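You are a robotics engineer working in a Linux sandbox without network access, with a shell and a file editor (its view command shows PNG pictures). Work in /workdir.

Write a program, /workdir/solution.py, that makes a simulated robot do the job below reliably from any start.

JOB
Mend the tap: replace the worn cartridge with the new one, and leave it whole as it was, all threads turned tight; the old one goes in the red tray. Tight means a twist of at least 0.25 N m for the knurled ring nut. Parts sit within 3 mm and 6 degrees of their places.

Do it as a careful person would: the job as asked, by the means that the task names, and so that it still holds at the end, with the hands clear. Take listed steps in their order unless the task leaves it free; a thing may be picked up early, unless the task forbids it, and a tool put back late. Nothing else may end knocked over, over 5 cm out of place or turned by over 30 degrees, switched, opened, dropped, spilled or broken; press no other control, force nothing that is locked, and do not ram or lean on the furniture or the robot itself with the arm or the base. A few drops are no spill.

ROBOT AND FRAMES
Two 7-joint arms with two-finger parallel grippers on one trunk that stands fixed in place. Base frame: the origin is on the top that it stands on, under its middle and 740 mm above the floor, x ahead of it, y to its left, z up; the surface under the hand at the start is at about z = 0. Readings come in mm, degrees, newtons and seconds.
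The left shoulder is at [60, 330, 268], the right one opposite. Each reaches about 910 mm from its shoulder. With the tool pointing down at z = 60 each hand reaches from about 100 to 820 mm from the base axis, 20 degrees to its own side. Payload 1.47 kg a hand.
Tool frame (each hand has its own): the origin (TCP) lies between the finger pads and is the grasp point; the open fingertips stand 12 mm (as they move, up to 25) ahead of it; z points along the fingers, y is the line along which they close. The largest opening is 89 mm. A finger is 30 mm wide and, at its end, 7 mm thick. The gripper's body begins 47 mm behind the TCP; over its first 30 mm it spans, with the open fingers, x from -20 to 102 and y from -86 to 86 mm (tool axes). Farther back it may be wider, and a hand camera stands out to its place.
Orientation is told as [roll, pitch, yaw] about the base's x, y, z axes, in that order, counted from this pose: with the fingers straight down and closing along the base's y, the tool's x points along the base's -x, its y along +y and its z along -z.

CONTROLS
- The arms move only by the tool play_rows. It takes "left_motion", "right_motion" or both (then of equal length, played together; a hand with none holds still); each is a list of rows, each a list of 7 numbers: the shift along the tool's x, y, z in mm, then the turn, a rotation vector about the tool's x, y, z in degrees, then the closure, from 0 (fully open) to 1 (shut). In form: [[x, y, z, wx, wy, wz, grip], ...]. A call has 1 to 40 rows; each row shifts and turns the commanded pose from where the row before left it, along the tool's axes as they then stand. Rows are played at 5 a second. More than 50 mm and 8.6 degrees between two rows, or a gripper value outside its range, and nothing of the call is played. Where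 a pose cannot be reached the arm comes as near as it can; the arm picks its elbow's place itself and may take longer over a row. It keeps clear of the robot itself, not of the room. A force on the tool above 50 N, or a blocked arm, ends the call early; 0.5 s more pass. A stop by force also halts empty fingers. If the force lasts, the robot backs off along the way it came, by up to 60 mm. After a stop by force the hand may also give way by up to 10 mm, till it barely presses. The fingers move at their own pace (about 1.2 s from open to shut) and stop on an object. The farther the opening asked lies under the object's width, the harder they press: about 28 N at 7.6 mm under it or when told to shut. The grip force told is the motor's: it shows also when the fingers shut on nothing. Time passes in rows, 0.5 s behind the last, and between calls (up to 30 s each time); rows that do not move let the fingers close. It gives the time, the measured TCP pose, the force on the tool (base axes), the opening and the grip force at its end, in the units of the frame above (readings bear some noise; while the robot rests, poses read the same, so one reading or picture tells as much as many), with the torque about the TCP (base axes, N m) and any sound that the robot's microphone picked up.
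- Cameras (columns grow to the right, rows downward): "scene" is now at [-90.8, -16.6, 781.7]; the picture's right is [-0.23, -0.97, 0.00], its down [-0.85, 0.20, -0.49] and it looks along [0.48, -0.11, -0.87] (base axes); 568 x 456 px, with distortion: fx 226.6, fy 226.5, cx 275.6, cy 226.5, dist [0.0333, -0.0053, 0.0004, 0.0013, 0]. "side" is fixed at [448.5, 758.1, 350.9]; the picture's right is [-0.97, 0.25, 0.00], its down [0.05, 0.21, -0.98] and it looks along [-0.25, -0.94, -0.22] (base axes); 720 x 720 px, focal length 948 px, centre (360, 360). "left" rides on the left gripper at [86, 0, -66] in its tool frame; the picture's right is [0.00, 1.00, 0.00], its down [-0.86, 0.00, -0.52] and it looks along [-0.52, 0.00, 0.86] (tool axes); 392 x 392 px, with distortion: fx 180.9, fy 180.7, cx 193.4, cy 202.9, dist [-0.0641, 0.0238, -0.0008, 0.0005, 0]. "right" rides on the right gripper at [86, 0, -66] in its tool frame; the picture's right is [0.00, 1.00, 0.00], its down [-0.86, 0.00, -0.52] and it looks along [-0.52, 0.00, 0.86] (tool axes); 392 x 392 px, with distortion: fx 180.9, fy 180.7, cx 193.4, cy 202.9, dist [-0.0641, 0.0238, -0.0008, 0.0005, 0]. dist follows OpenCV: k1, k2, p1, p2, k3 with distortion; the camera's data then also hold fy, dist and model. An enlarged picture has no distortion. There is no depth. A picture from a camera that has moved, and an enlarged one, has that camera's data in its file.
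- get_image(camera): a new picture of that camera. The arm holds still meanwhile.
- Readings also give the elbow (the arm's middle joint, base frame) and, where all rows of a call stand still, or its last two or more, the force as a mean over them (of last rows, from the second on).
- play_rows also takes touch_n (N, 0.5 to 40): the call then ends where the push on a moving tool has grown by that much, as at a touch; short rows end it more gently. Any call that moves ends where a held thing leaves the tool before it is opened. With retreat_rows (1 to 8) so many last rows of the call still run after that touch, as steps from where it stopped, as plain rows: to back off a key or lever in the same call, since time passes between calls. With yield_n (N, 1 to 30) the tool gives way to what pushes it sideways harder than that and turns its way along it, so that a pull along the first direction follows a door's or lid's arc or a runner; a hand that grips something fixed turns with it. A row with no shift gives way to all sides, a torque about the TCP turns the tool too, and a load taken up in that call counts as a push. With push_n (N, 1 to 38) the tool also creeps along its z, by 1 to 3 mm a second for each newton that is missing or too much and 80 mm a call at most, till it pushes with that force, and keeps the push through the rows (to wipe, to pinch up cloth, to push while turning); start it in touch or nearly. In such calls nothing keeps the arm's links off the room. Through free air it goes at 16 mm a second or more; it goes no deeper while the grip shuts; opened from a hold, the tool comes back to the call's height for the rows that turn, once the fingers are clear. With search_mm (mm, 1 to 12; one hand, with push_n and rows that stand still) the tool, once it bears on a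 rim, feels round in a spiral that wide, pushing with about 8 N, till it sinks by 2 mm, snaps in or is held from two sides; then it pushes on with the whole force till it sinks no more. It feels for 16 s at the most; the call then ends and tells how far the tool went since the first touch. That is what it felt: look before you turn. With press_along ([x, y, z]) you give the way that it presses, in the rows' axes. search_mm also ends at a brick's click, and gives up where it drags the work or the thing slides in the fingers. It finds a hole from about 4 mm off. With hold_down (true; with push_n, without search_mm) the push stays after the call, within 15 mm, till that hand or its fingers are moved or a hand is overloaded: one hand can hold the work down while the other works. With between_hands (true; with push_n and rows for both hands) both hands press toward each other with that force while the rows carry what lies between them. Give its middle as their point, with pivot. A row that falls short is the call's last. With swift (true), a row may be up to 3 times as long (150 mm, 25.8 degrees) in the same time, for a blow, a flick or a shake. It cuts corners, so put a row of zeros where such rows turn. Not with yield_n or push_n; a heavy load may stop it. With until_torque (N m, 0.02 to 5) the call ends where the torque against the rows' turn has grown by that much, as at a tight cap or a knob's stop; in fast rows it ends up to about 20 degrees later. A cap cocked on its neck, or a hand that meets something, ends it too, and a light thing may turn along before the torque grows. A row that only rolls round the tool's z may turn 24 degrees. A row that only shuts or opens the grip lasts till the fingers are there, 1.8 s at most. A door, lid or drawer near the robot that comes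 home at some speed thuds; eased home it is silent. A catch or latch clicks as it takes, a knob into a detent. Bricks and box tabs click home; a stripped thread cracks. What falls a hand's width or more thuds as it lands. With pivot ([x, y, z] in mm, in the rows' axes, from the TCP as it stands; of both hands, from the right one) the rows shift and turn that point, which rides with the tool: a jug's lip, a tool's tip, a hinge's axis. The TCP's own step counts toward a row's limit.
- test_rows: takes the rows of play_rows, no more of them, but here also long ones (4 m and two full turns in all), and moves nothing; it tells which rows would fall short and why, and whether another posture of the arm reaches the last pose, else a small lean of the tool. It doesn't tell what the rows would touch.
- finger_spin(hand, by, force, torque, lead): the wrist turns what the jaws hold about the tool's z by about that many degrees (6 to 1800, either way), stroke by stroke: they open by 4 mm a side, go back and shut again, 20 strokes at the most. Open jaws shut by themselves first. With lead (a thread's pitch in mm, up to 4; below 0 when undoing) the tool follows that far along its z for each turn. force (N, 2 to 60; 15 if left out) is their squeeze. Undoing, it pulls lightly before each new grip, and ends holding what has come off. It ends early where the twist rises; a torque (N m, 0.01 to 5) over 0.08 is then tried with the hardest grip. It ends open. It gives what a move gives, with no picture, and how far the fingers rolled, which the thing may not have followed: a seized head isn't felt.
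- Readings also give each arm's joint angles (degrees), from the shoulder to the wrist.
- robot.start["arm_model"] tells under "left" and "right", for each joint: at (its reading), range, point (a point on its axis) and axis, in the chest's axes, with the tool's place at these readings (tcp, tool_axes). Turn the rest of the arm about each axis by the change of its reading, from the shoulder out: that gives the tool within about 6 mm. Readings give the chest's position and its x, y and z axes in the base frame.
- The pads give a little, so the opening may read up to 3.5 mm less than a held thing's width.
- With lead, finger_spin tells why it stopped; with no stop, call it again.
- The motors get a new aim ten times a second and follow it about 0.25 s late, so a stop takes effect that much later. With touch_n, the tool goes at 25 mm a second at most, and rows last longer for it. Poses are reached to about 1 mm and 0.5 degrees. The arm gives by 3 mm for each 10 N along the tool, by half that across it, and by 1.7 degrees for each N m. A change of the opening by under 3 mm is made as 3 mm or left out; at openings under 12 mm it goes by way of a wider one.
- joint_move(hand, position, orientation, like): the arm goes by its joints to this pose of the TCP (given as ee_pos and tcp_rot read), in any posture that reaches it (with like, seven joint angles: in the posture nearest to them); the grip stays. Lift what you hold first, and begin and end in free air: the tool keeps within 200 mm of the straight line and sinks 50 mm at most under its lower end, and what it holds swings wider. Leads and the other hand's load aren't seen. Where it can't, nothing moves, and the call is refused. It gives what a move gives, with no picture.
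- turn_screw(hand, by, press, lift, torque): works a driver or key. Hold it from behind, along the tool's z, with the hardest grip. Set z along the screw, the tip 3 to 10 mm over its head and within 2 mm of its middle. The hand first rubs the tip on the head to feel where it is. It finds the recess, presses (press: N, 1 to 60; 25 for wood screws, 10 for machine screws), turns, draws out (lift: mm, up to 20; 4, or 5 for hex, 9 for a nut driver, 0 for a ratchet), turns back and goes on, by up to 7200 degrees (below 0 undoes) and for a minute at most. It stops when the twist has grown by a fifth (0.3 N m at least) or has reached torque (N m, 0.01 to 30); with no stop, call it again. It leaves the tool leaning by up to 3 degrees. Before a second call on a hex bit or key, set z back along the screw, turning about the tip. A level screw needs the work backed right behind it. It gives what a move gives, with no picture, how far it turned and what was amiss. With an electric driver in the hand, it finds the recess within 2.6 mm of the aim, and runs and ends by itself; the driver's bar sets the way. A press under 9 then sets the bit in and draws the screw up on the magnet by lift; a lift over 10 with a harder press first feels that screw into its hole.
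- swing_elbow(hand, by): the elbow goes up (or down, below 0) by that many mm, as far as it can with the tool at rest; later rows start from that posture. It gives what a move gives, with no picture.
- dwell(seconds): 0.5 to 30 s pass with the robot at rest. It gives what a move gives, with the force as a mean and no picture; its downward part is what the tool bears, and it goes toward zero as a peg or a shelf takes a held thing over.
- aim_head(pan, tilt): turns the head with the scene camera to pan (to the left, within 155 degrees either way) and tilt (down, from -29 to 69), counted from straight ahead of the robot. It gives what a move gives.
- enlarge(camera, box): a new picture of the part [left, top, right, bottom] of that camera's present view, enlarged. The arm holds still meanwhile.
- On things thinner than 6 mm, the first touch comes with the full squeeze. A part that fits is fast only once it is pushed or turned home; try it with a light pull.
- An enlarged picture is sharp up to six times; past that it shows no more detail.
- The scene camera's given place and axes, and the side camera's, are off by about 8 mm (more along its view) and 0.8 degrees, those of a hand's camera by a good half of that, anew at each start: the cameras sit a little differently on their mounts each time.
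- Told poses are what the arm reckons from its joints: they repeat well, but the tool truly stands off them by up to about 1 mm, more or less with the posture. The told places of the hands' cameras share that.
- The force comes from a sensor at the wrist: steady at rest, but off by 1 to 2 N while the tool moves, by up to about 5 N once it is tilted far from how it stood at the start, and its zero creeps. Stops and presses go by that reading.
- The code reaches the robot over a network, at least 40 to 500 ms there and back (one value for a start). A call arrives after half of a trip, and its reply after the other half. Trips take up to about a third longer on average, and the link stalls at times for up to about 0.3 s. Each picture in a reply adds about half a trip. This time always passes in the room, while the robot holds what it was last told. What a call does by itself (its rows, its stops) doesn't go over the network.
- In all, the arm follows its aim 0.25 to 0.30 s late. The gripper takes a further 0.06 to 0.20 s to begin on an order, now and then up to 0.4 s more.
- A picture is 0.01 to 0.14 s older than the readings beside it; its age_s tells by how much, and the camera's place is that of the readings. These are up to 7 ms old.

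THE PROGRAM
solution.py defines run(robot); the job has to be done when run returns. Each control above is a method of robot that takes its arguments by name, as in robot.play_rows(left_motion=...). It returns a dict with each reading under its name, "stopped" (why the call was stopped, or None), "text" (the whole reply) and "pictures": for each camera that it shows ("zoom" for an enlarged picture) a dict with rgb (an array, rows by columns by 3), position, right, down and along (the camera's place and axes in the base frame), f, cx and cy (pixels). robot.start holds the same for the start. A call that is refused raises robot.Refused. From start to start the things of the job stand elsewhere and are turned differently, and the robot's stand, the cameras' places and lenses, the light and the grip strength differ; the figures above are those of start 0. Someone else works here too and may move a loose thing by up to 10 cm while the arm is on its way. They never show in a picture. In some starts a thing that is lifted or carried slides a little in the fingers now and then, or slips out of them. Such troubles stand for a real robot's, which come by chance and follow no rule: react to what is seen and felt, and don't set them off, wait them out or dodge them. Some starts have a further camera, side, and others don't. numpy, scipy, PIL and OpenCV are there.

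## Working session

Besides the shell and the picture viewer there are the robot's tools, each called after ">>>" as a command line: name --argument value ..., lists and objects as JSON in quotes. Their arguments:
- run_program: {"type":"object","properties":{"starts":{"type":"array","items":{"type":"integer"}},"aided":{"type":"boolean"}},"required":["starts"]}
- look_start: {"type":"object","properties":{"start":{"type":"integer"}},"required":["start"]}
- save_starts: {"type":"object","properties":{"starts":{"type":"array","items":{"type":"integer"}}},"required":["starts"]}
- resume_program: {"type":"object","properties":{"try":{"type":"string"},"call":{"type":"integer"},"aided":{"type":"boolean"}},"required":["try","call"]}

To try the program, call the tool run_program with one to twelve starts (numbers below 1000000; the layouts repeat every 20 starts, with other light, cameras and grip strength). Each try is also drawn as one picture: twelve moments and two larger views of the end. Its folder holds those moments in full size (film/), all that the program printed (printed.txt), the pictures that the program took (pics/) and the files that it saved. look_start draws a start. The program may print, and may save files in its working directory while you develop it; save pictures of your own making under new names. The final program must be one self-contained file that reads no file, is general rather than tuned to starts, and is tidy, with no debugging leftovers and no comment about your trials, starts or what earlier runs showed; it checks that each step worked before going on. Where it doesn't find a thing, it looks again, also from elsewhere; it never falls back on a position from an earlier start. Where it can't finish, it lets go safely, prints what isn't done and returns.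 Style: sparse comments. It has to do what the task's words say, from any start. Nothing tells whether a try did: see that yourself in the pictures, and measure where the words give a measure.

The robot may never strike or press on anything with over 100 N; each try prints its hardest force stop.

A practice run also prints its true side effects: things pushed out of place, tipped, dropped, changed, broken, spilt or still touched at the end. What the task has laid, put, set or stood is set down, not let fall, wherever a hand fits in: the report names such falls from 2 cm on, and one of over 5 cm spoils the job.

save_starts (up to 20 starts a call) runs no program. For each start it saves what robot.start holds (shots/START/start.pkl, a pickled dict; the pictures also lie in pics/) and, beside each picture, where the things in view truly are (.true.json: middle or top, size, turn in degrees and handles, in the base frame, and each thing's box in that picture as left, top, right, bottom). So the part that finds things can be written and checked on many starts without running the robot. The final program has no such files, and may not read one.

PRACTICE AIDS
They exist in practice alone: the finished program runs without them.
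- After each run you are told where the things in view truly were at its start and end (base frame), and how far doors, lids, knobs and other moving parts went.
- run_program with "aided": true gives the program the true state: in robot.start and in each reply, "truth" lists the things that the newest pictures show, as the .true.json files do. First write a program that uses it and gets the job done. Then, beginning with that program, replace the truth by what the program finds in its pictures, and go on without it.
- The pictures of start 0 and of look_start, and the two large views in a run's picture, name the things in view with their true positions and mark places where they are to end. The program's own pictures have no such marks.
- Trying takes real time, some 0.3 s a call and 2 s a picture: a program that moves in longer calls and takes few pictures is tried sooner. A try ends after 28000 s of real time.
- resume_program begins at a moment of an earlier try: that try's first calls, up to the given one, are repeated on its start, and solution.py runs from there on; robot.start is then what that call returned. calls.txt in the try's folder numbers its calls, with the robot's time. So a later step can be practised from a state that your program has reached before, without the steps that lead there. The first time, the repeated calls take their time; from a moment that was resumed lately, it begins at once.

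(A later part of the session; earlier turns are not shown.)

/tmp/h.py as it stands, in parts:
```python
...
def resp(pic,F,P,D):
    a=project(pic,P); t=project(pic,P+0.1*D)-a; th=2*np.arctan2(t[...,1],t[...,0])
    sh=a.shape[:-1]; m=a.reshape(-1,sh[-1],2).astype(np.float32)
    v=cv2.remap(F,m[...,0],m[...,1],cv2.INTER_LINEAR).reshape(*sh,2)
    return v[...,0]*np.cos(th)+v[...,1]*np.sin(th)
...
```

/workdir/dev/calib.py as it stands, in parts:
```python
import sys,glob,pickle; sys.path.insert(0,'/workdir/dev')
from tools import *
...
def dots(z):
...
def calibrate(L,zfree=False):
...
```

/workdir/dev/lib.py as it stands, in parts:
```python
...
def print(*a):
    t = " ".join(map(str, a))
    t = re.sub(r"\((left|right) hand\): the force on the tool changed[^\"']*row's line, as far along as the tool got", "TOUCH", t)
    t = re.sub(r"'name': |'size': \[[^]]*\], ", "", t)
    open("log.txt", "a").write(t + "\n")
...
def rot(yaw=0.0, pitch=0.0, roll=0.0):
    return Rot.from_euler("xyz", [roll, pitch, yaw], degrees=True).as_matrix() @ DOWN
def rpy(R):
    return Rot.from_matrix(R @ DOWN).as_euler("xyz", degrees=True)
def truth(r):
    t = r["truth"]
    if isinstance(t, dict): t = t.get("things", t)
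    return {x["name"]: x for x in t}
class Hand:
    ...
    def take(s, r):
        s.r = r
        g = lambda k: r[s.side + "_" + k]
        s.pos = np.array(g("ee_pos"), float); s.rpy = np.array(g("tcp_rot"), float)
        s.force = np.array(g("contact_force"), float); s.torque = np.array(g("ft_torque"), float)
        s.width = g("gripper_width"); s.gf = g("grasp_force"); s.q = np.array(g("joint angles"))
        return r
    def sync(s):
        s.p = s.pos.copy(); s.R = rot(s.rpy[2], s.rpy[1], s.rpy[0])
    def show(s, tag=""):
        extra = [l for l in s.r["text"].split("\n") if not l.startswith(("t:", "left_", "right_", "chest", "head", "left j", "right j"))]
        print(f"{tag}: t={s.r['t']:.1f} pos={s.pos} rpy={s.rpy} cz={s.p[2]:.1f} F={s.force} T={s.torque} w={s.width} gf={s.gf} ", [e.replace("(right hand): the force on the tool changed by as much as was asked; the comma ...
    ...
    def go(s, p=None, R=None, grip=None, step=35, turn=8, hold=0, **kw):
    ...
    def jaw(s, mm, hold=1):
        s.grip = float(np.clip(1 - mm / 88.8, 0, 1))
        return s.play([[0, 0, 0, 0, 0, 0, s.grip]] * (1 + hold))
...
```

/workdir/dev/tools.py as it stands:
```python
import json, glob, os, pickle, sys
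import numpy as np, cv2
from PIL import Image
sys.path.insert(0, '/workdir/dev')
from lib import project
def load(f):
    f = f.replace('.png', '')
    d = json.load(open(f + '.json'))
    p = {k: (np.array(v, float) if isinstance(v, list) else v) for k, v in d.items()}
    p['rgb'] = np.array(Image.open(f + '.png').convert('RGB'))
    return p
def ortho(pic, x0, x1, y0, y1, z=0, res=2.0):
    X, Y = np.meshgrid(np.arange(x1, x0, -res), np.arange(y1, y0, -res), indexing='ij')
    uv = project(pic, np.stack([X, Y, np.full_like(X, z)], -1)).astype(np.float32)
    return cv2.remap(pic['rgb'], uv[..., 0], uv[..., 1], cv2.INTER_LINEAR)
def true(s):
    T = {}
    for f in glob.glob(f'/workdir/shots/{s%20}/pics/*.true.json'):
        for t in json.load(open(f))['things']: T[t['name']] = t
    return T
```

View /tmp/a.png

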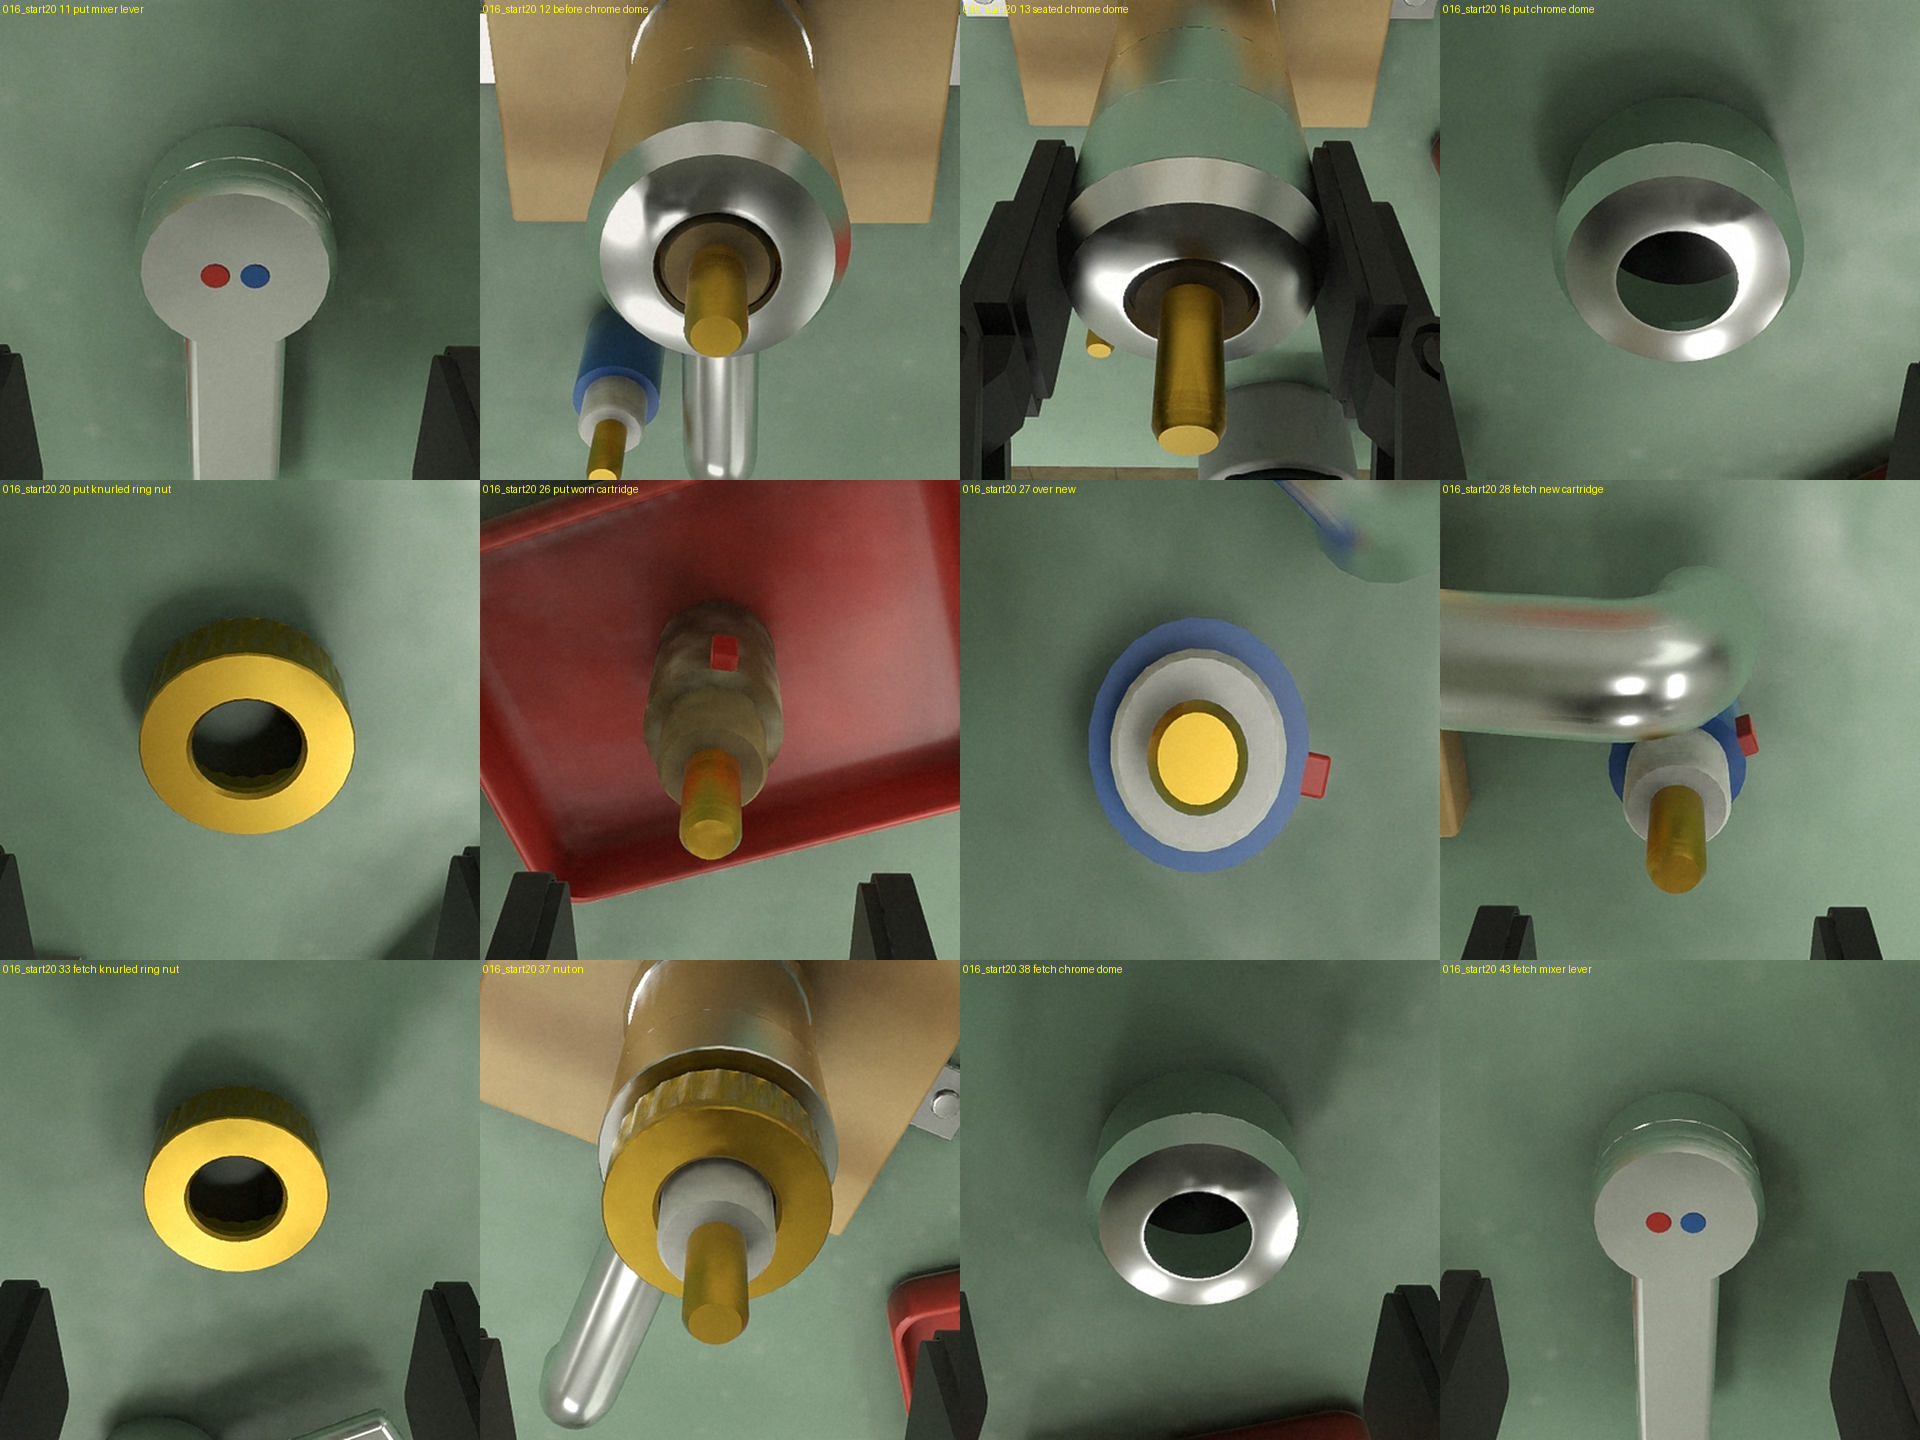

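```bash
cd /workdir; sed -i 's/m=a.reshape(-1,sh\[-1\],2)/m=a.reshape(sh[0],-1,2)/' /tmp/h.py; python3 /tmp/h.py | sed 's/np.float64//g'
```

```text
lever [((18.9), (27.0), (1.0)), ((21.1), (23.0), (0.37)), ((20.5), (25.0), (0.36)), ((21.1), (16.25), (0.31)), ((6.7), (27.0), (0.31))]
dome [((11.9), (32.75), (1.0)), ((22.4), (30.5), (0.82)), ((10.1), (32.75), (0.78)), ((26.2), (23.75), (0.72)), ((5.1), (32.25), (0.6))]
nut [((22.2), (17.5), (1.0)), ((12.6), (18.5), (0.63)), ((25.6), (-2.25), (0.54)), ((8.0), (9.0), (0.45)), ((26.5), (10.5), (0.4)), ((25.0), (6.5), (0.34)), ((22.5), (0.0), (0.33))]
cart [((4.1), (77.75), (1.0)), ((5.1), (55.25), (0.62)), ((18.9), (30.0), (0.62)), ((16.2), (36.5), (0.56)), ((9.9), (55.75), (0.47)), ((18.0), (35.75), (0.46)), ((11.2), (40.25), (0.45)), ((8.4), (34.75), (0.36)), ((2.1), (74.5), (0.3))]
```

```bash
cd /workdir; awk '$2>360 && $2<470' runs/016_start11/calls.txt | awk '{printf "%s:%s:%s ",$1,$2,substr($4,1,4)}'; echo; python3 - <<'E'
import pickle
L=pickle.load(open('runs/016_start11/log.pkl','rb'))
print([(r['tag'],r['T']['knurled ring nut']['yaw']) for r in L if 'knurled ring nut' in r['T'] and 'nut' in r['tag']])
E
```

```text
255:360.8:play 256:361.9:play 257:362.1:get_ 258:362.3:enla 259:366.9:play 260:370.4:play 261:373.9:play 262:374.8:play 263:376.3:play 264:377.8:play 265:380.3:play 266:382.4:play 267:385.9:play 268:389.4:play 269:390.3:play 270:391.8:play 271:393.3:play 272:394.8:play 273:396.9:play 274:400.4:play 275:403.9:play 276:404.8:play 277:406.5:play 278:408.0:play 279:409.7:play 280:411.4:play 281:414.9:play 282:418.4:play 283:419.3:play 284:420.9:play 285:422.5:play 286:424.0:play 287:425.7:play 288:429.2:play 289:432.7:play 290:433.6:play 291:435.1:play 292:436.6:play 293:438.1:play 294:440.2:play 295:443.7:play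 296:447.2:play 297:448.1:play 298:450.3:play 299:451.8:play 300:453.4:play 301:455.1:play 302:458.6:play 303:460.8:play 304:462.1:play 305:463.4:play 306:464.3:play 307:465.6:play 308:466.7:play 309:466.9:get_ 310:467.1:enla 311:469.7:play 
[('before nut', -90.0), ('held knurled ring nut', -49.0), ('held knurled ring nut', -112.0), ('put knurled ring nut', -112.0), ('fetch knurled ring nut', -112.0), ('at knurled ring nut', -112.0), ('gripped knurled ring nut', -112.0), ('held nut', -29.0), ('nut on', -24.0)]
```

```bash
cd /workdir; cat > dev/e1.py <<'E'
def run(robot):
    L = Hand(robot, "left"); L.grip = 1.0; L.show("start"); y = L.rpy[2]; p = L.pos.copy()
    def nut(): 
        t = truth(robot.get_image(camera="left")).get("knurled ring nut"); return t and (t["yaw"], t["foot_top_z"])
    def step(d, n, stop):
        nonlocal y
        for k in range(n):
            y += d; L.go(p, rot(y), hold=3); t = L.torque.copy(); L.take(robot.dwell(seconds=0.5))
            print(round(y, 1), round((L.rpy[2] - y + 180) % 360 - 180, 1), t, L.torque, L.force, L.width, nut(), "heard" in L.r["text"])
            if abs(L.torque[2]) > stop: break
    y -= 106; L.go(p, rot(y), turn=6); L.show("near")
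    step(-1.5, 16, 0.42)
    L.jaw(56); L.show("open"); print(nut()); L.jaw(0, 2); L.show("regrip"); print(nut())
    step(-1, 4, 0.42); print("back"); step(1, 10, 9)
    L.jaw(56); L.go(p, rot(y + 30)); L.show("before spin"); print(L.q)
    L.take(robot.finger_spin(hand="left", by=60, lead=1.5, torque=0.4, force=30)); L.show("spin"); print(L.q, nut()); print(L.r["text"])
    L.sync(); p = L.pos.copy(); L.jaw(0, 2); L.go(p + [0, 0, 3], hold=2); L.show("pulled 3"); L.go(hold=2); L.show("again"); L.jaw(56, 2); L.show("opened"); L.go(hold=2); L.show("again")
    L.go(p + [0, 0, 60]); L.show("up")
    for rows in ([[0, 0, -100, 0, 0, 0, .5], [100, 0, 0, 0, 0, 90, .5]], [[0, 0, -100, 0, 0, 0, .5], [0, 0, 0, 0, 0, 170, .5], [0, 0, 0, 0, 0, 170, .5]], [[0, 0, -100, 0, 0, 0, .5], [900, 0, 0, 0, 0, 0, .5]]):
        r = robot.test_rows(left_motion=rows); print({k: v for k, v in r.items()})
E
./mk dev/e1.py
```

```text
(no output)
```

>>> resume_program --try "016_start11" --call 301 --aided true

```text
start 11: the program ran to its end; ended at 556 s after 87 calls; force stops 0; side effects: none; picture: runs/017_start11/film.png
truly, at the start (base frame, mm): new cartridge middle [353.0, 4.0, 39.0], turned -16.0 degrees; chrome dome middle [270.0, 100.0, 122.0], turned -90.0 degrees; mixer lever middle [236.0, 100.0, 158.0], turned -90.0 degrees; worn cartridge middle [268.0, 100.0, 121.0], turned -90.0 degrees; scrap top [339.0, -123.0, 4.0], turned 143.0 degrees; leaflet middle [536.0, 139.0, 133.0], turned -90.0 degrees; red tray middle [339.0, -123.0, 13.0], turned 143.0 degrees
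truly, at the end (base frame, mm): new cartridge middle [268.0, 100.0, 121.0], turned -90.0 degrees; knurled ring nut middle [270.0, 100.0, 117.0], turned -27.0 degrees; chrome dome middle [190.0, -178.0, 17.0], turned 180.0 degrees; mixer lever middle [175.0, -53.0, 14.0], turned -150.0 degrees; worn cartridge middle [341.0, -124.0, 43.0], turned 22.0 degrees; scrap top [339.0, -123.0, 4.0], turned 143.0 degrees; leaflet middle [536.0, 139.0, 133.0], turned -90.0 degrees; red tray middle [339.0, -123.0, 13.0], turned 143.0 degrees
```

```bash
cd /workdir; cat $(ls -d runs/* | tail -1)/log.txt | cut -c1-700
```

```text
start: t=455.1 pos=[269.6  99.6 139.4] rpy=[   0.3    0.  -146.7] cz=139.4 F=[ 3.6 -2.8  0.8] T=[-0.01 -0.03  0.03] w=44.0 gf=27.7  
near: t=459.4 pos=[270.  100.5 139.1] rpy=[  0.2   0.  107.3] cz=139.4 F=[3.6 0.6 0.6] T=[ 0.01 -0.03  0.04] w=43.5 gf=27.6  
-254.2 0.0 [-0.02 -0.03  0.04] [ 0.02 -0.02 -0.01] [3.7 0.8 0.7] 43.5 (-13.0, [108.0, 126.0]) False
-255.7 0.1 [ 0.01 -0.02  0.04] [ 0.   -0.01  0.03] [3.7 1.2 0.7] 43.5 (-15.0, [108.0, 126.0]) False
-257.2 0.0 [ 0.02 -0.03  0.06] [ 0.01 -0.03 -0.02] [3.3 1.2 0.7] 43.5 (-16.0, [108.0, 126.0]) False
-258.7 0.0 [0.07 0.02 0.12] [-0.06  0.    0.02] [3.1 1.1 0.4] 43.5 (-18.0, [108.0, 126.0]) False
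-260.2 0.1 [-0.12 -0.07  0.03] [-0.01 -0.07 -0.04] [2.5 0.6 0.6] 43.5 (-19.0, [108.0, 126.0]) False
-261.7 0.1 [-0.05 -0.06  0.18] [-0.06 -0.08  0.  ] [3.  0.2 0.7] 43.5 (-21.0, [108.0, 126.0]) False
-263.2 0.1 [0.03 0.07 0.25] [ 0.05 -0.05  0.2 ] [3.5 0.1 0.5] 43.5 (-22.0, [108.0, 126.0]) False
-264.7 0.1 [-0.01 -0.06  0.27] [-0.01 -0.28  0.25] [3.4 0.  0.3] 43.5 (-24.0, [108.0, 126.0]) False
-266.2 0.3 [-0.01  0.03  0.4 ] [-0.05 -0.05  0.3 ] [2.9 1.1 0.5] 43.5 (-25.0, [108.0, 126.0]) False
-267.7 0.5 [-0.04 -0.14  0.44] [-0.02  0.07  0.33] [3.2 1.6 0.4] 43.5 (-26.0, [108.0, 126.0]) False
-269.2 0.7 [-0.06 -0.15  0.43] [ 0.04 -0.03  0.34] [3.9 0.6 0.6] 43.5 (-28.0, [108.0, 126.0]) False
-270.7 0.9 [-0.04 -0.03  0.48] [ 0.04 -0.07  0.46] [5.9 1.5 0.5] 43.5 (-29.0, [108.0, 126.0]) False
open: t=495.7 pos=[270.3 100.5 139. ] rpy=[ 0.4  0.  90.2] cz=139.4 F=[-0.3  0.2  0.4] T=[-0.01 -0.05  0.  ] w=56.4 gf=0.0  
(-29.0, [108.0, 126.0])
regrip: t=497.8 pos=[270.3 100.5 139.1] rpy=[ 0.3  0.  90.2] cz=139.4 F=[-0.1  0.1  0.5] T=[-0.06 -0.12 -0.04] w=43.5 gf=27.3  
(-29.0, [108.0, 126.0])
-271.7 0.9 [0.08 0.03 0.71] [-0.08 -0.02  0.46] [2.6 1.1 0.4] 43.5 (-30.0, [108.0, 126.0]) False
back
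-270.7 -0.1 [0.07 0.07 0.02] [ 0.04 -0.08 -0.04] [7.2 1.3 0.4] 43.5 (-30.0, [108.0, 126.0]) False
-269.7 -0.4 [ 0.04 -0.02 -0.23] [ 0.03  0.   -0.17] [6.5 2.1 0.4] 43.5 (-30.0, [108.0, 126.0]) False
-268.7 -0.8 [ 0.14  0.06 -0.3 ] [-0.05 -0.09 -0.27] [4.5 1.4 0.4] 43.5 (-29.0, [108.0, 126.0]) False
-267.7 -1.0 [ 0.01 -0.03 -0.52] [-0.07  0.   -0.51] [4.7 1.4 0.4] 43.5 (-29.0, [108.0, 126.0]) False
-266.7 -0.9 [-0.06 -0.15 -0.63] [ 0.15 -0.64 -0.05] [3.6 1.1 0.3] 43.5 (-28.0, [108.0, 126.0]) False
-265.7 -0.8 [-0.13  0.15 -0.54] [ 0.18 -0.15 -0.05] [3.8 0.9 0.3] 43.5 (-27.0, [108.0, 126.0]) False
-264.7 -0.5 [-0.15  0.2  -0.44] [-0.15  0.19 -0.27] [3.7 1.1 0.4] 43.5 (-26.0, [108.0, 126.0]) False
-263.7 -0.7 [ 0.09 -0.2  -0.14] [-0.17  0.1  -0.31] [3.2 1.5 0.4] 43.5 (-25.0, [108.0, 126.0]) False
-262.7 -0.3 [-0.18  0.29 -0.32] [-0.16  0.42 -0.23] [4.  1.2 0.6] 43.5 (-23.0, [108.0, 126.0]) False
-261.7 -0.2 [0.   0.02 0.04] [ 0.07 -0.16  0.2 ] [4.3 0.6 0.6] 43.5 (-22.0, [108.0, 126.0]) False
before spin: t=532.9 pos=[268.7  99.6 138.8] rpy=[  0.1  -0.1 128.3] cz=139.4 F=[-0.1  0.4  0.3] T=[-0.07 -0.03  0.  ] w=56.4 gf=0.0  
[ 51.1 -24.1  -3.4 156.   -1.7  48.2  -2.6]
spin: t=546.4 pos=[269.8 100.4 138.9] rpy=[  0.   -0.1 123.9] cz=139.4 F=[-0.2  0.4  0.5] T=[-0.05 -0.05  0.01] w=65.1 gf=0.0  ['fingers rolled: 0.0', 'strokes: 2', 'stopped: the twist at the wrist rose to the torque asked for']
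[ 51.1 -24.1  -3.6 155.9  -2.   48.2  -6.9] (-27.0, [108.0, 126.0])
t: 546.4
left_ee_pos: [269.8, 100.4, 138.9]
left_tcp_rot: [0.0, -0.1, 123.9]
left_contact_force: [-0.2, 0.4, 0.5]
left_mean force: [-0.13, 0.49, 0.53]
left_ft_torque: [-0.05, -0.05, 0.01]
left_gripper_width: 65.1
left_grasp_force: 0.0
left_joint angles: [51.1, -24.1, -3.6, 155.9, -2.0, 48.2, -6.9]
left_elbow: [18.1, 387.9, 557.0]
right_ee_pos: [469.4, -409.9, 329.8]
right_tcp_rot: [-0.1, -0.2, -40.0]
right_contact_force: [-0.4, -0.1, 0.1]
right_mean force: [-0.35, -0.12, 0.08]
right_ft_torque: [0.02, -0.06, 0.0]
right_gripper_width: 0.0
right_grasp_force: 22.4
right_joint angles: [15.9, -13.4, -23.7, 113.0, -5.6, 79.2, -146.1]
right_elbow: [45.0, -356.0, 564.2]
chest position: [-0.1, -0.0, 268.0]
chest axes: [[1.0, 0.0, 0.0], [0.0, 1.0, 0.0], [0.0, 0.0, 1.0]]
head pan, tilt: [10.1, 61.9]
fingers rolled: 0.0
strokes: 2
stopped: the twist at the wrist rose to the torque asked for
pulled 3: t=549.8 pos=[269.8 100.5 138.9] rpy=[  0.1  -0.1 123.7] cz=141.9 F=[ 2.4 -2.9 -6.8] T=[ 0.17 -0.32  0.08] w=43.5 gf=27.5  
again: t=551.1 pos=[269.8 100.5 139. ] rpy=[  0.1  -0.1 123.7] cz=141.9 F=[ 2.8 -1.8 -6.3] T=[-0.42  0.23 -0.28] w=43.5 gf=27.5  
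opened: t=553.2 pos=[269.8 100.5 139. ] rpy=[  0.1  -0.1 123.6] cz=141.9 F=[-0.1  0.3  0.5] T=[-0.04 -0.02  0.01] w=56.4 gf=0.0  
again: t=554.6 pos=[269.8 100.5 139. ] rpy=[  0.1  -0.1 123.6] cz=141.9 F=[-0.1  0.4  0.5] T=[-0.05 -0.02  0.  ] w=56.4 gf=0.1  
up: t=555.7 pos=[269.9 100.9 199.7] rpy=[  0.1   0.  124.2] cz=198.9 F=[-0.1  0.3  0.5] T=[-0.03 -0.02  0.  ] w=56.4 gf=0.0  
{'stopped': None, 'text': 'every row is in reach', 'every row is in reach': '', 'truth': [{'new cartridge', 'centre': [268.0, 100.0, 121.0], 'yaw': -90.0, 'tilt': 0, 'foot_top_z': [82.0, 160.0]}, {'knurled ring nut', 'centre': [270.0, 100.0, 117.0], 'yaw': -27.0, 'tilt': 0, 'foot_top_z': [108.0, 126.0]}, {'chrome dome', 'centre': [190.0, -178.0, 17.0], 'yaw': 180.0, 'tilt': 0, 'foot_top_z': [0.0, 33.0]}, {'mixer lever', 'centre': [175.0, -53.0, 14.0], 'yaw': -150.0, 'tilt': 0, 'foot_top_z': [0.0, 27.0]}, {'worn cartridge', 'centre': [341.0, -124.0, 43.0], 'yaw': 22.0, 'tilt': 0, 'foot_top_z': [4.0, 82.0]}, {'scrap', 'top': [339.0, -123.0, 4.0], 'yaw': 143.0}, {'leaflet', 'centre': [536.0, 13
{'stopped': None, 'text': 'left hand would fall short: row 3 (row 3: joint 1, 7 at its end (1 is at the shoulder); short by 1.0 mm and 93.0 degrees; another posture of the arm reaches the last pose)', 'left hand would fall short': 'row 3 (row 3: joint 1, 7 at its end (1 is at the shoulder); short by 1.0 mm and 93.0 degrees; another posture of the arm reaches the last pose)', 'truth': [{'new cartridge', 'centre': [268.0, 100.0, 121.0], 'yaw': -90.0, 'tilt': 0, 'foot_top_z': [82.0, 160.0]}, {'knurled ring nut', 'centre': [270.0, 100.0, 117.0], 'yaw': -27.0, 'tilt': 0, 'foot_top_z': [108.0, 126.0]}, {'chrome dome', 'centre': [190.0, -178.0, 17.0], 'yaw': 180.0, 'tilt': 0, 'foot_top_z': [0.0, 33
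{'stopped': None, 'text': 'left hand would fall short: row 2 (row 2: the arm is stretched; short by 547.0 mm and 0.0 degrees; no clear posture reaches the last pose from here)', 'left hand would fall short': 'row 2 (row 2: the arm is stretched; short by 547.0 mm and 0.0 degrees; no clear posture reaches the last pose from here)', 'truth': [{'new cartridge', 'centre': [268.0, 100.0, 121.0], 'yaw': -90.0, 'tilt': 0, 'foot_top_z': [82.0, 160.0]}, {'knurled ring nut', 'centre': [270.0, 100.0, 117.0], 'yaw': -27.0, 'tilt': 0, 'foot_top_z': [108.0, 126.0]}, {'chrome dome', 'centre': [190.0, -178.0, 17.0], 'yaw': 180.0, 'tilt': 0, 'foot_top_z': [0.0, 33.0]}, {'mixer lever', 'centre': [175.0, -53.0,
```

```bash
mkdir -p /workdir/src; cd /workdir/src; cat > 1_geom.py <<'E'
"""Replace a mixer tap's cartridge with the left arm and its hand camera. Units: mm, degrees, N."""
import itertools
import math

import cv2
import numpy as np
from scipy import ndimage
from scipy.optimize import least_squares, minimize
from scipy.spatial.transform import Rotation

UP = np.array([0.0, 0.0, 1.0])
FLAT = np.array([1.0, 1.0, 0.0])


class Mishap(Exception):
    """A step went wrong and may be tried again."""


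class GiveUp(Exception):
    """The job cannot be finished."""


# Geometry

def unit(angle):
    angle = np.radians(angle)
    return np.stack([np.cos(angle), np.sin(angle), 0 * angle], -1)


def bearing(vector):
    return math.degrees(math.atan2(vector[1], vector[0]))


def wrap(angle):
    return (angle + 180) % 360 - 180


def span(vector):
    return np.linalg.norm(np.asarray(vector)[..., :2], axis=-1)


def turned(yaw=0.0, pitch=0.0, roll=0.0):
    return Rotation.from_euler("xyz", [roll, pitch, yaw], degrees=True).as_matrix()


def lattice(xs, ys, zs):
    return np.stack(np.meshgrid(xs, ys, zs, indexing="ij"), -1).reshape(-1, 3).astype(float)


def around(reach, step):
    return step * np.arange(-(reach // step), reach // step + 1)


class Pose:
    def __init__(self, origin, axes=np.eye(3)):
        self.origin, self.axes = np.array(origin, float), axes

    def __call__(self, points):
        return self.origin + np.asarray(points) @ self.axes.T

    def __matmul__(self, other):
        return Pose(self(other.origin), self.axes @ other.axes)

    def inverse(self):
        return Pose(-self.origin @ self.axes, self.axes.T)

    @property
    def heading(self):
        return bearing(self.axes[:, 0])

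    @property
    def tilt(self):
        return math.degrees(math.acos(np.clip(self.axes[2, 2], -1, 1)))


class Solid:
    """A box between two corners in a frame, or the upright cylinder inside that box."""

    def __init__(self, pose, low, high, cylinder=False):
        self.pose, self.back, self.cylinder = pose, pose.inverse(), cylinder
        self.low, self.high = np.array(low, float), np.array(high, float)

    @classmethod
    def post(cls, pose, radius, height):
        return cls(pose, (-radius, -radius, 0), (radius, radius, height), True)

    def gap(self, points):
        local = self.back(points)
        out = np.maximum(self.low - local, local - self.high)
        if self.cylinder:
            out = np.stack([span(local) - self.high[0], out[..., 2]], -1)
        return np.linalg.norm(np.maximum(out, 0), axis=-1) + np.minimum(out.max(-1), 0)

    def corners(self):
        if self.cylinder:
            ring = self.high[0] * unit(np.arange(0, 360, 30))
            return self.pose(np.vstack([ring, ring + self.high[2] * UP]))
        return self.pose(lattice(*zip(self.low, self.high)))


class Shape:
    """A turned part: its (radius, height) profile, plus a handle along x and painted dots."""

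    def __init__(self, profile, handle=None, dots=()):
        self.profile, self.dots = np.array(profile, float), dots
        self.radius, self.height = self.profile.max(0)
        self.handle = Solid(Pose((0, 0, 0)), *handle) if handle else None
        section = cv2.fillPoly(np.zeros((400, 160), np.uint8), [np.int32(4 * self.profile + [0, 8])], 1)
        self.section = cv2.erode(section, np.ones((5, 5), np.uint8)) > 0

    def solids(self, pose):
        solids = [Solid.post(pose, self.radius, self.height)]
        return solids + ([Solid(pose, self.handle.low, self.handle.high)] if self.handle else [])

    def corners(self, pose):
        return np.vstack([solid.corners() for solid in self.solids(pose)])

    def contains(self, points):
        rows = np.clip(4 * points[..., 2] + 8, 0, 399).astype(int)
        inside = self.section[rows, np.clip(4 * span(points), 0, 159).astype(int)]
        return inside | (self.handle.gap(points) < -0.5) if self.handle else inside

    def outline(self, eye):
        """Points on the edges that an eye sees, and the edges' directions, in the part's frame."""
        points, directions, lines = [], [], []
        rings = [(0, r, h) for r, h in self.profile if r > 0] + list(self.dots)
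        for side, radius, height in rings:
            angles = np.linspace(0, 360, max(14, int(2.5 * radius)), endpoint=False)
            points.append(radius * unit(angles) + [0, side, height])
            directions.append(unit(angles + 90))
        for (r0, h0), (r1, h1) in zip(self.profile, self.profile[1:]):
            if r0 == r1 and h1 < h0 and span(eye) > r0 > 0:
                for sign in (-1, 1):
                    rim = r0 * unit(bearing(eye) + sign * math.degrees(math.acos(r0 / span(eye))))
                    lines.append((rim + h0 * UP, rim + h1 * UP))
        if self.handle:
            lines += [(a, b) for a, b in itertools.combinations(self.handle.corners(), 2)
                      if np.count_nonzero(a - b) == 1 and max(a[0], b[0]) > 2 * self.radius]
        for a, b in lines:
            length = np.linalg.norm(b - a)
            points.append(np.linspace(a, b, int(length / 3) + 3)[1:-1])
            directions.append(np.tile((b - a) / length, (len(points[-1]), 1)))
        points, directions = np.vstack(points), np.vstack(directions)
        rays = (eye - points) / np.linalg.norm(eye - points, axis=1, keepdims=True)
        seen = ~self.contains(points + rays * np.geomspace(1, 90, 40)[:, None, None]).any(0)
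        return points[seen], directions[seen]


LEVER = Shape([(0, 27), (18.9, 27), (21.1, 23), (21.1, 0), (0, 0)],
              handle=((18, -9.5, 19), (88, 9.5, 27)), dots=((4, 2.8, 27), (-4, 2.8, 27)))
DOME = Shape([(11.9, 33), (22.4, 30.6), (26.1, 23.8), (26.1, 0), (24, 0), (24, 23), (21, 29)])
NUT = Shape([(12.4, 18), (22.2, 17.6), (22.2, 0), (19, 0), (19, 14), (11.6, 14)])
CARTRIDGE = Shape([(0, 78), (4.1, 78), (5.1, 76), (5.1, 56), (10, 56), (11.1, 54), (11.1, 40),
                   (15, 40), (15, 0), (0, 0)])
E
cat > 2_vision.py <<'E'


# Vision

class View:
    """A picture whose camera is corrected by a mounting error: a shift and a turn in its own axes."""

    def __init__(self, picture, error, green):
        self.picture, self.green = picture, green
        axes = np.array([picture["right"], picture["down"], picture["along"]], float).T
        self.eye = picture["position"] + axes @ error[:3]
        self.axes = axes @ Rotation.from_rotvec(np.radians(error[3:])).as_matrix()
        self.fields = {}

    def project(self, points):
        local = (np.asarray(points) - self.eye) @ self.axes
        depth = np.maximum(local[..., 2], 1)
        x, y = np.clip(local[..., 0] / depth, -2, 2), np.clip(local[..., 1] / depth, -2, 2)
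        if "dist" in self.picture:
            k1, k2, p1, p2, k3 = self.picture["dist"]
            r2 = x * x + y * y
            gain = 1 + r2 * (k1 + r2 * (k2 + r2 * k3))
            x, y = (x * gain + 2 * p1 * x * y + p2 * (r2 + 2 * x * x),
                    y * gain + 2 * p2 * x * y + p1 * (r2 + 2 * y * y))
        f = self.picture["f"]
        return np.stack([f * x + self.picture["cx"], self.picture.get("fy", f) * y + self.picture["cy"]], -1)

    def scale(self, point):
        return self.picture["f"] / ((point - self.eye) @ self.axes[:, 2])

    def sample(self, image, points):
        """Values of an image under a two-dimensional array of points; zero outside the picture."""
        return cv2.remap(np.float32(image), np.float32(self.project(points)), None, cv2.INTER_LINEAR)

    def logs(self, blur):
        return np.log(cv2.GaussianBlur(np.float32(self.picture["rgb"]), (0, 0), blur) + 8)

    def tint(self):
        logs = self.logs(0.8)
        return np.dstack([logs[..., 0] - logs[..., 1], logs[..., 2] - logs[..., 1]]) - self.green

    def colour(self, name):
        red, blue = np.moveaxis(self.tint(), -1, 0)
        return {"table": np.hypot(red, blue) < 0.09,
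                "paper": np.hypot(red - 0.15, blue - 0.12) < 0.09,
                "wood": (abs(red - 0.33) < 0.13) & (abs(blue + 0.22) < 0.18),
                "red": (red > 0.45) & (blue > -0.15),
                "blue": blue - red > 0.35,
                "brass": (blue < -0.45) & (red > 0.1)}[name]

    def edges(self, blur):
        """Edge direction as a unit vector at twice its angle, so that light and dark sides agree."""
        if blur not in self.fields:
            logs = self.logs(1.4)
            gx, gy = cv2.Sobel(logs, -1, 1, 0) / 8, cv2.Sobel(logs, -1, 0, 1) / 8
            xx, yy, xy = (gx * gx).sum(2), (gy * gy).sum(2), (gx * gy).sum(2)
            field = np.dstack([yy - xx, -2 * xy]) / (xx + yy + 0.03 ** 2)[..., None]
            self.fields[blur] = cv2.GaussianBlur(field, (0, 0), blur)
        return self.fields[blur]

    def agreement(self, outline, pose, shifts, blur):
        """How well the picture's edges follow an outline at a pose, for each of the shifts."""
        points = pose(outline[0])
        along = self.project(points + 0.1 * outline[1] @ pose.axes.T) - self.project(points)
        angle = 2 * np.arctan2(along[:, 1], along[:, 0])
        found = self.sample(self.edges(blur), points + shifts[:, None])
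        return (found[..., 0] @ np.cos(angle) + found[..., 1] @ np.sin(angle)) / len(points)


def fit(views, shape, guesses, reach, free="xy"):
    """The pose near the guesses that fits the views best, and its score from 0 to 1.

    free names what is refined: shifts along x, y, z and turns a, b, c about them.
    """
    def outlines(pose):
        return [shape.outline(pose.inverse()(view.eye)) for view in views]

    def scores(lines, pose, shifts, blur):
        return np.mean([v.agreement(line, pose, shifts, blur) for v, line in zip(views, lines)], 0)

    def varied(pose, values):
        change = np.zeros(6)
        change[["xyzabc".index(name) for name in free]] = values
        turn = Rotation.from_rotvec(np.radians(2 * change[3:])).as_matrix()
        return Pose(pose.origin + change[:3], turn @ pose.axes)

    def refine(pose):
        for blur, size in ((2.5, 1.5), (0.8, 0.5)):
            lines = outlines(pose)
            simplex = size * np.vstack([np.zeros(len(free)), np.eye(len(free))])
            best = minimize(lambda x: -scores(lines, varied(pose, x), np.zeros((1, 3)), blur)[0], simplex[0],
                            method="Nelder-Mead", options=dict(initial_simplex=simplex, xatol=0.05, fatol=1e-3))
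            pose = varied(pose, best.x)
        return pose, -best.fun

    shifts = lattice(*(around(r, 1.5) for r in reach))
    rough = []
    for guess in guesses:
        values = scores(outlines(guess), guess, shifts, 2.5)
        rough.append((Pose(guess.origin + shifts[values.argmax()], guess.axes), values.max()))
    rough.sort(key=lambda item: -item[1])
    return max((refine(pose) for pose, _ in rough[:4]), key=lambda item: item[1])


def find_lug(view, pose):
    """The cartridge's pose turned so that x points at its red lug, or None if no lug shows."""
    lug = lattice((15.5, 16.7, 17.8), np.linspace(-2.2, 2.2, 7), (32, 35, 38, 40))
    points = np.array([pose(lug @ turned(angle).T) for angle in range(360)])
    red = view.sample(view.colour("red"), points).mean(1)
    contrast = red - np.maximum(np.roll(red, 25), np.roll(red, -25))
    peak = int(ndimage.gaussian_filter1d(contrast, 2, mode="wrap").argmax())
    return Pose(pose.origin, pose.axes @ turned(peak)) if contrast[peak] > 0.35 else None


class Plan:
    """Colours of several views laid on a level plane."""

    STEP = 4
    XS, YS = np.arange(-100, 800, STEP), np.arange(-500, 700, STEP)

    def __init__(self, views, height):
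        self.views = views
        self.points = lattice(self.XS, self.YS, [height]).reshape(len(self.XS), len(self.YS), 3)

    def layer(self, colour):
        return np.max([view.sample(view.colour(colour), self.points) for view in self.views], 0)

    def match(self, patches, headings, region):
        """The pose at which patches (colour, weight, x0, x1, half width) collect most, and that sum."""
        offsets = around(260, self.STEP)
        window = lattice(offsets, offsets, [0]).reshape(len(offsets), len(offsets), 3)
        layers = {colour: self.layer(colour) for colour, *_ in patches}
        allowed, best = region.gap(self.points) <= 0, (None, -1)
        for heading in headings:
            x, y = window @ unit(heading), window @ unit(heading + 90)
            total = 0
            for colour, weight, x0, x1, half in patches:
                kernel = np.float32((x > x0) & (x < x1) & (abs(y) < half))
                total = total + cv2.filter2D(layers[colour], -1, kernel * weight / kernel.sum())
            total = np.where(allowed, total, -1)
            if total.max() > best[1]:
                place = self.points[total > total.max() - 0.004][0] * FLAT
                best = Pose(place, turned(heading)), total.max()
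        return best
E
cat > /workdir/dev/off.py <<'E'
import sys,glob,pickle,os,time
sys.path.insert(0,'/workdir/dev')
for f in sorted(glob.glob('/workdir/src/[12]_*.py')): exec(open(f).read())
np.set_printoptions(precision=1, suppress=True, linewidth=170)
from PIL import Image
SH={'mixer lever':LEVER,'chrome dome':DOME,'knurled ring nut':NUT,'worn cartridge':CARTRIDGE,'new cartridge':CARTRIDGE}
def tpose(T,name):
    t=T[name]; off={"mixer lever": 33.5, "new cartridge": 1.5, "worn cartridge": 1.5}.get(name, 0)
    return Pose(np.array([*t['centre'][:2],t['foot_top_z'][0]])-off*unit(t['yaw']-90),turned(t['yaw']-90))
def green(L):
    v=View(L[1]['pic'],np.zeros(6),0); return np.median(v.tint()[:220].reshape(-1,2),0)
def draw(v,shape,pose,txt=''):
    im=cv2.resize(v.picture['rgb'],None,fx=1,fy=1).copy()
    for u in v.project(pose(shape.outline(pose.inverse()(v.eye))[0])): cv2.circle(im,tuple(np.int32(np.round(u))),1,(255,0,255),-1)
    cv2.putText(im,txt,(4,16),0,0.5,(255,255,0),1); return im
def sheet(ims,cols=5,size=392):
    ims=[cv2.resize(i,(size,size),interpolation=cv2.INTER_AREA) for i in ims]; cols=min(cols,len(ims)); ims+=[ims[0]*0]*(-len(ims)%cols)
    Image.fromarray(np.vstack([np.hstack(ims[i:i+cols]) for i in range(0,len(ims),cols)])).save('/tmp/a.png')
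E
cd /workdir; cat > /tmp/t1.py <<'E'
exec(open('/workdir/dev/off.py').read())
import calib, collections
from builtins import print
np.set_printoptions(precision=1, suppress=True, linewidth=170)
res=collections.defaultdict(list); ims=[]; rng=np.random.default_rng(0); t0=time.time()
for run in sorted(glob.glob('runs/016_*')):
    L=pickle.load(open(run+'/log.pkl','rb')); x=calib.calibrate(L)[0][:6]; g=green(L)
    for r in L:
        tag=r['tag']; kind,_,name=tag.partition(' '); name={'new':'new cartridge','nut':'knurled ring nut','old':'worn cartridge'}.get(name,name)
        if name not in SH or kind not in('put','fetch','held','gripped','over') or 'zoom' not in r: continue
        v=View(r['zoom'],x,g); tp=tpose(r['T'],name); hand=kind in('held','gripped')
        gs=Pose(tp.origin+rng.uniform(-1,1,3)*([4,1,4] if hand else [7,7,0]),tp.axes@turned(rng.uniform(-4,4)))
        p,s=fit([v],SH[name],[gs],(6,6,6) if hand else (10,10,0),('xyz' if hand else 'xy')+('c' if 'lever' in name else ''))
        dy=wrap(p.heading-tp.heading) if 'lever' in name else 0
        if 'cart' in name:
            q=find_lug(v,p); dy=wrap(q.heading-tp.heading) if q else np.nan
        e=(p.origin-tp.origin)@turned(r['rpy'][2]); res[name,'hand' if hand else kind].append([*e,dy,s])
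        if np.abs(e).max()>2.2 or abs(dy)>4 or s<0.25: print(run,tag,e,round(dy,1),round(s,2)); ims.append(draw(v,SH[name],p,run[9:]+tag))
np.set_printoptions(precision=2)
for k,a in res.items():
    a=np.array(a); print(k,len(a),'mean',np.nanmean(a,0),'sd',np.nanstd(a,0),'min s %.2f'%a[:,4].min(),'nolug',np.isnan(a[:,3]).sum())
print(time.time()-t0)
if ims: sheet(ims[:15])
E
python3 /tmp/t1.py
```

```text
runs/016_start11 gripped new cartridge [ 0.2 -0.3 -0.5] 5.4 0.56
runs/016_start11 held new [ 1.1 -0.1 -1.2] 5.6 0.59
runs/016_start14 held worn cartridge [ 2.   0.7 -2.5] 0.9 0.57
runs/016_start14 held worn cartridge [ 2.5  1.2 -3.1] 0.9 0.56
runs/016_start14 held new [ 2.9  0.2 -2.9] 0.8 0.51
runs/016_start16 held knurled ring nut [-2.3 -0.3  1.6] 0 0.78
runs/016_start16 held worn cartridge [ 2.3  0.7 -1.3] 1.1 0.55
runs/016_start20 held mixer lever [ 2.2  0.1 -2.3] 0.7 0.69
runs/016_start20 held worn cartridge [ 2.3 -0.1 -1.5] -0.5 0.59
runs/016_start20 gripped new cartridge [-2.1  0.4  0.7] nan 0.23
runs/016_start27 held mixer lever [ 2.9  0.1 -2.3] 0.7 0.71
runs/016_start8 held mixer lever [ 2.4  0.7 -1.3] -0.7 0.68
runs/016_start8 held worn cartridge [ 1.8  0.9 -1.3] -4.3 0.63
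runs/016_start8 held worn cartridge [ 1.7  1.5 -1.9] 89.0 0.61
runs/016_start8 gripped new cartridge [ 2.1  0.5 -2.3] nan 0.57
runs/016_start8 held new [ 1.2  0.2 -2.2] nan 0.6
('mixer lever', 'hand') 38 mean [ 0.79  0.14 -0.68  0.26  0.66] sd [0.85 0.46 0.75 0.69 0.04] min s 0.59 nolug 0
('mixer lever', 'put') 12 mean [ 0.02  0.06  0.   -0.02  0.57] sd [0.65 0.62 0.   1.04 0.03] min s 0.53 nolug 0
('chrome dome', 'hand') 38 mean [ 0.3   0.15 -0.54  0.    0.64] sd [0.73 0.53 0.81 0.   0.03] min s 0.59 nolug 0
('chrome dome', 'put') 12 mean [-0.24  0.35  0.    0.    0.66] sd [0.53 0.59 0.   0.   0.03] min s 0.59 nolug 0
('knurled ring nut', 'hand') 37 mean [-0.26  0.19  0.23  0.    0.78] sd [1.08 0.41 0.81 0.   0.03] min s 0.74 nolug 0
('knurled ring nut', 'put') 10 mean [-0.43  0.16  0.    0.    0.88] sd [0.62 0.38 0.   0.   0.03] min s 0.83 nolug 0
('worn cartridge', 'hand') 16 mean [ 1.54  0.36 -1.45  5.67  0.59] sd [ 0.67  0.59  0.65 21.56  0.02] min s 0.55 nolug 0
('worn cartridge', 'put') 8 mean [-0.07  0.2   0.   -0.21  0.64] sd [0.54 0.52 0.   0.34 0.03] min s 0.60 nolug 1
('new cartridge', 'over') 8 mean [-0.12  0.06  0.    0.15  0.8 ] sd [0.66 0.49 0.   0.53 0.01] min s 0.78 nolug 0
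('new cartridge', 'fetch') 8 mean [-0.19  0.1   0.    1.07  0.62] sd [0.46 0.32 0.   1.02 0.07] min s 0.45 nolug 1
('new cartridge', 'hand') 16 mean [ 1.02  0.17 -1.2   1.58  0.54] sd [1.05 0.33 0.86 2.34 0.09] min s 0.23 nolug 8
('knurled ring nut', 'fetch') 8 mean [-0.55  0.12  0.    0.    0.9 ] sd [0.49 0.55 0.   0.   0.02] min s 0.86 nolug 0
('chrome dome', 'fetch') 7 mean [-0.34  0.47  0.    0.    0.66] sd [0.67 0.7  0.   0.   0.05] min s 0.60 nolug 0
('mixer lever', 'fetch') 8 mean [ 0.3   0.23  0.   -0.29  0.61] sd [0.5  0.51 0.   0.75 0.08] min s 0.40 nolug 0
9.770642518997192
```

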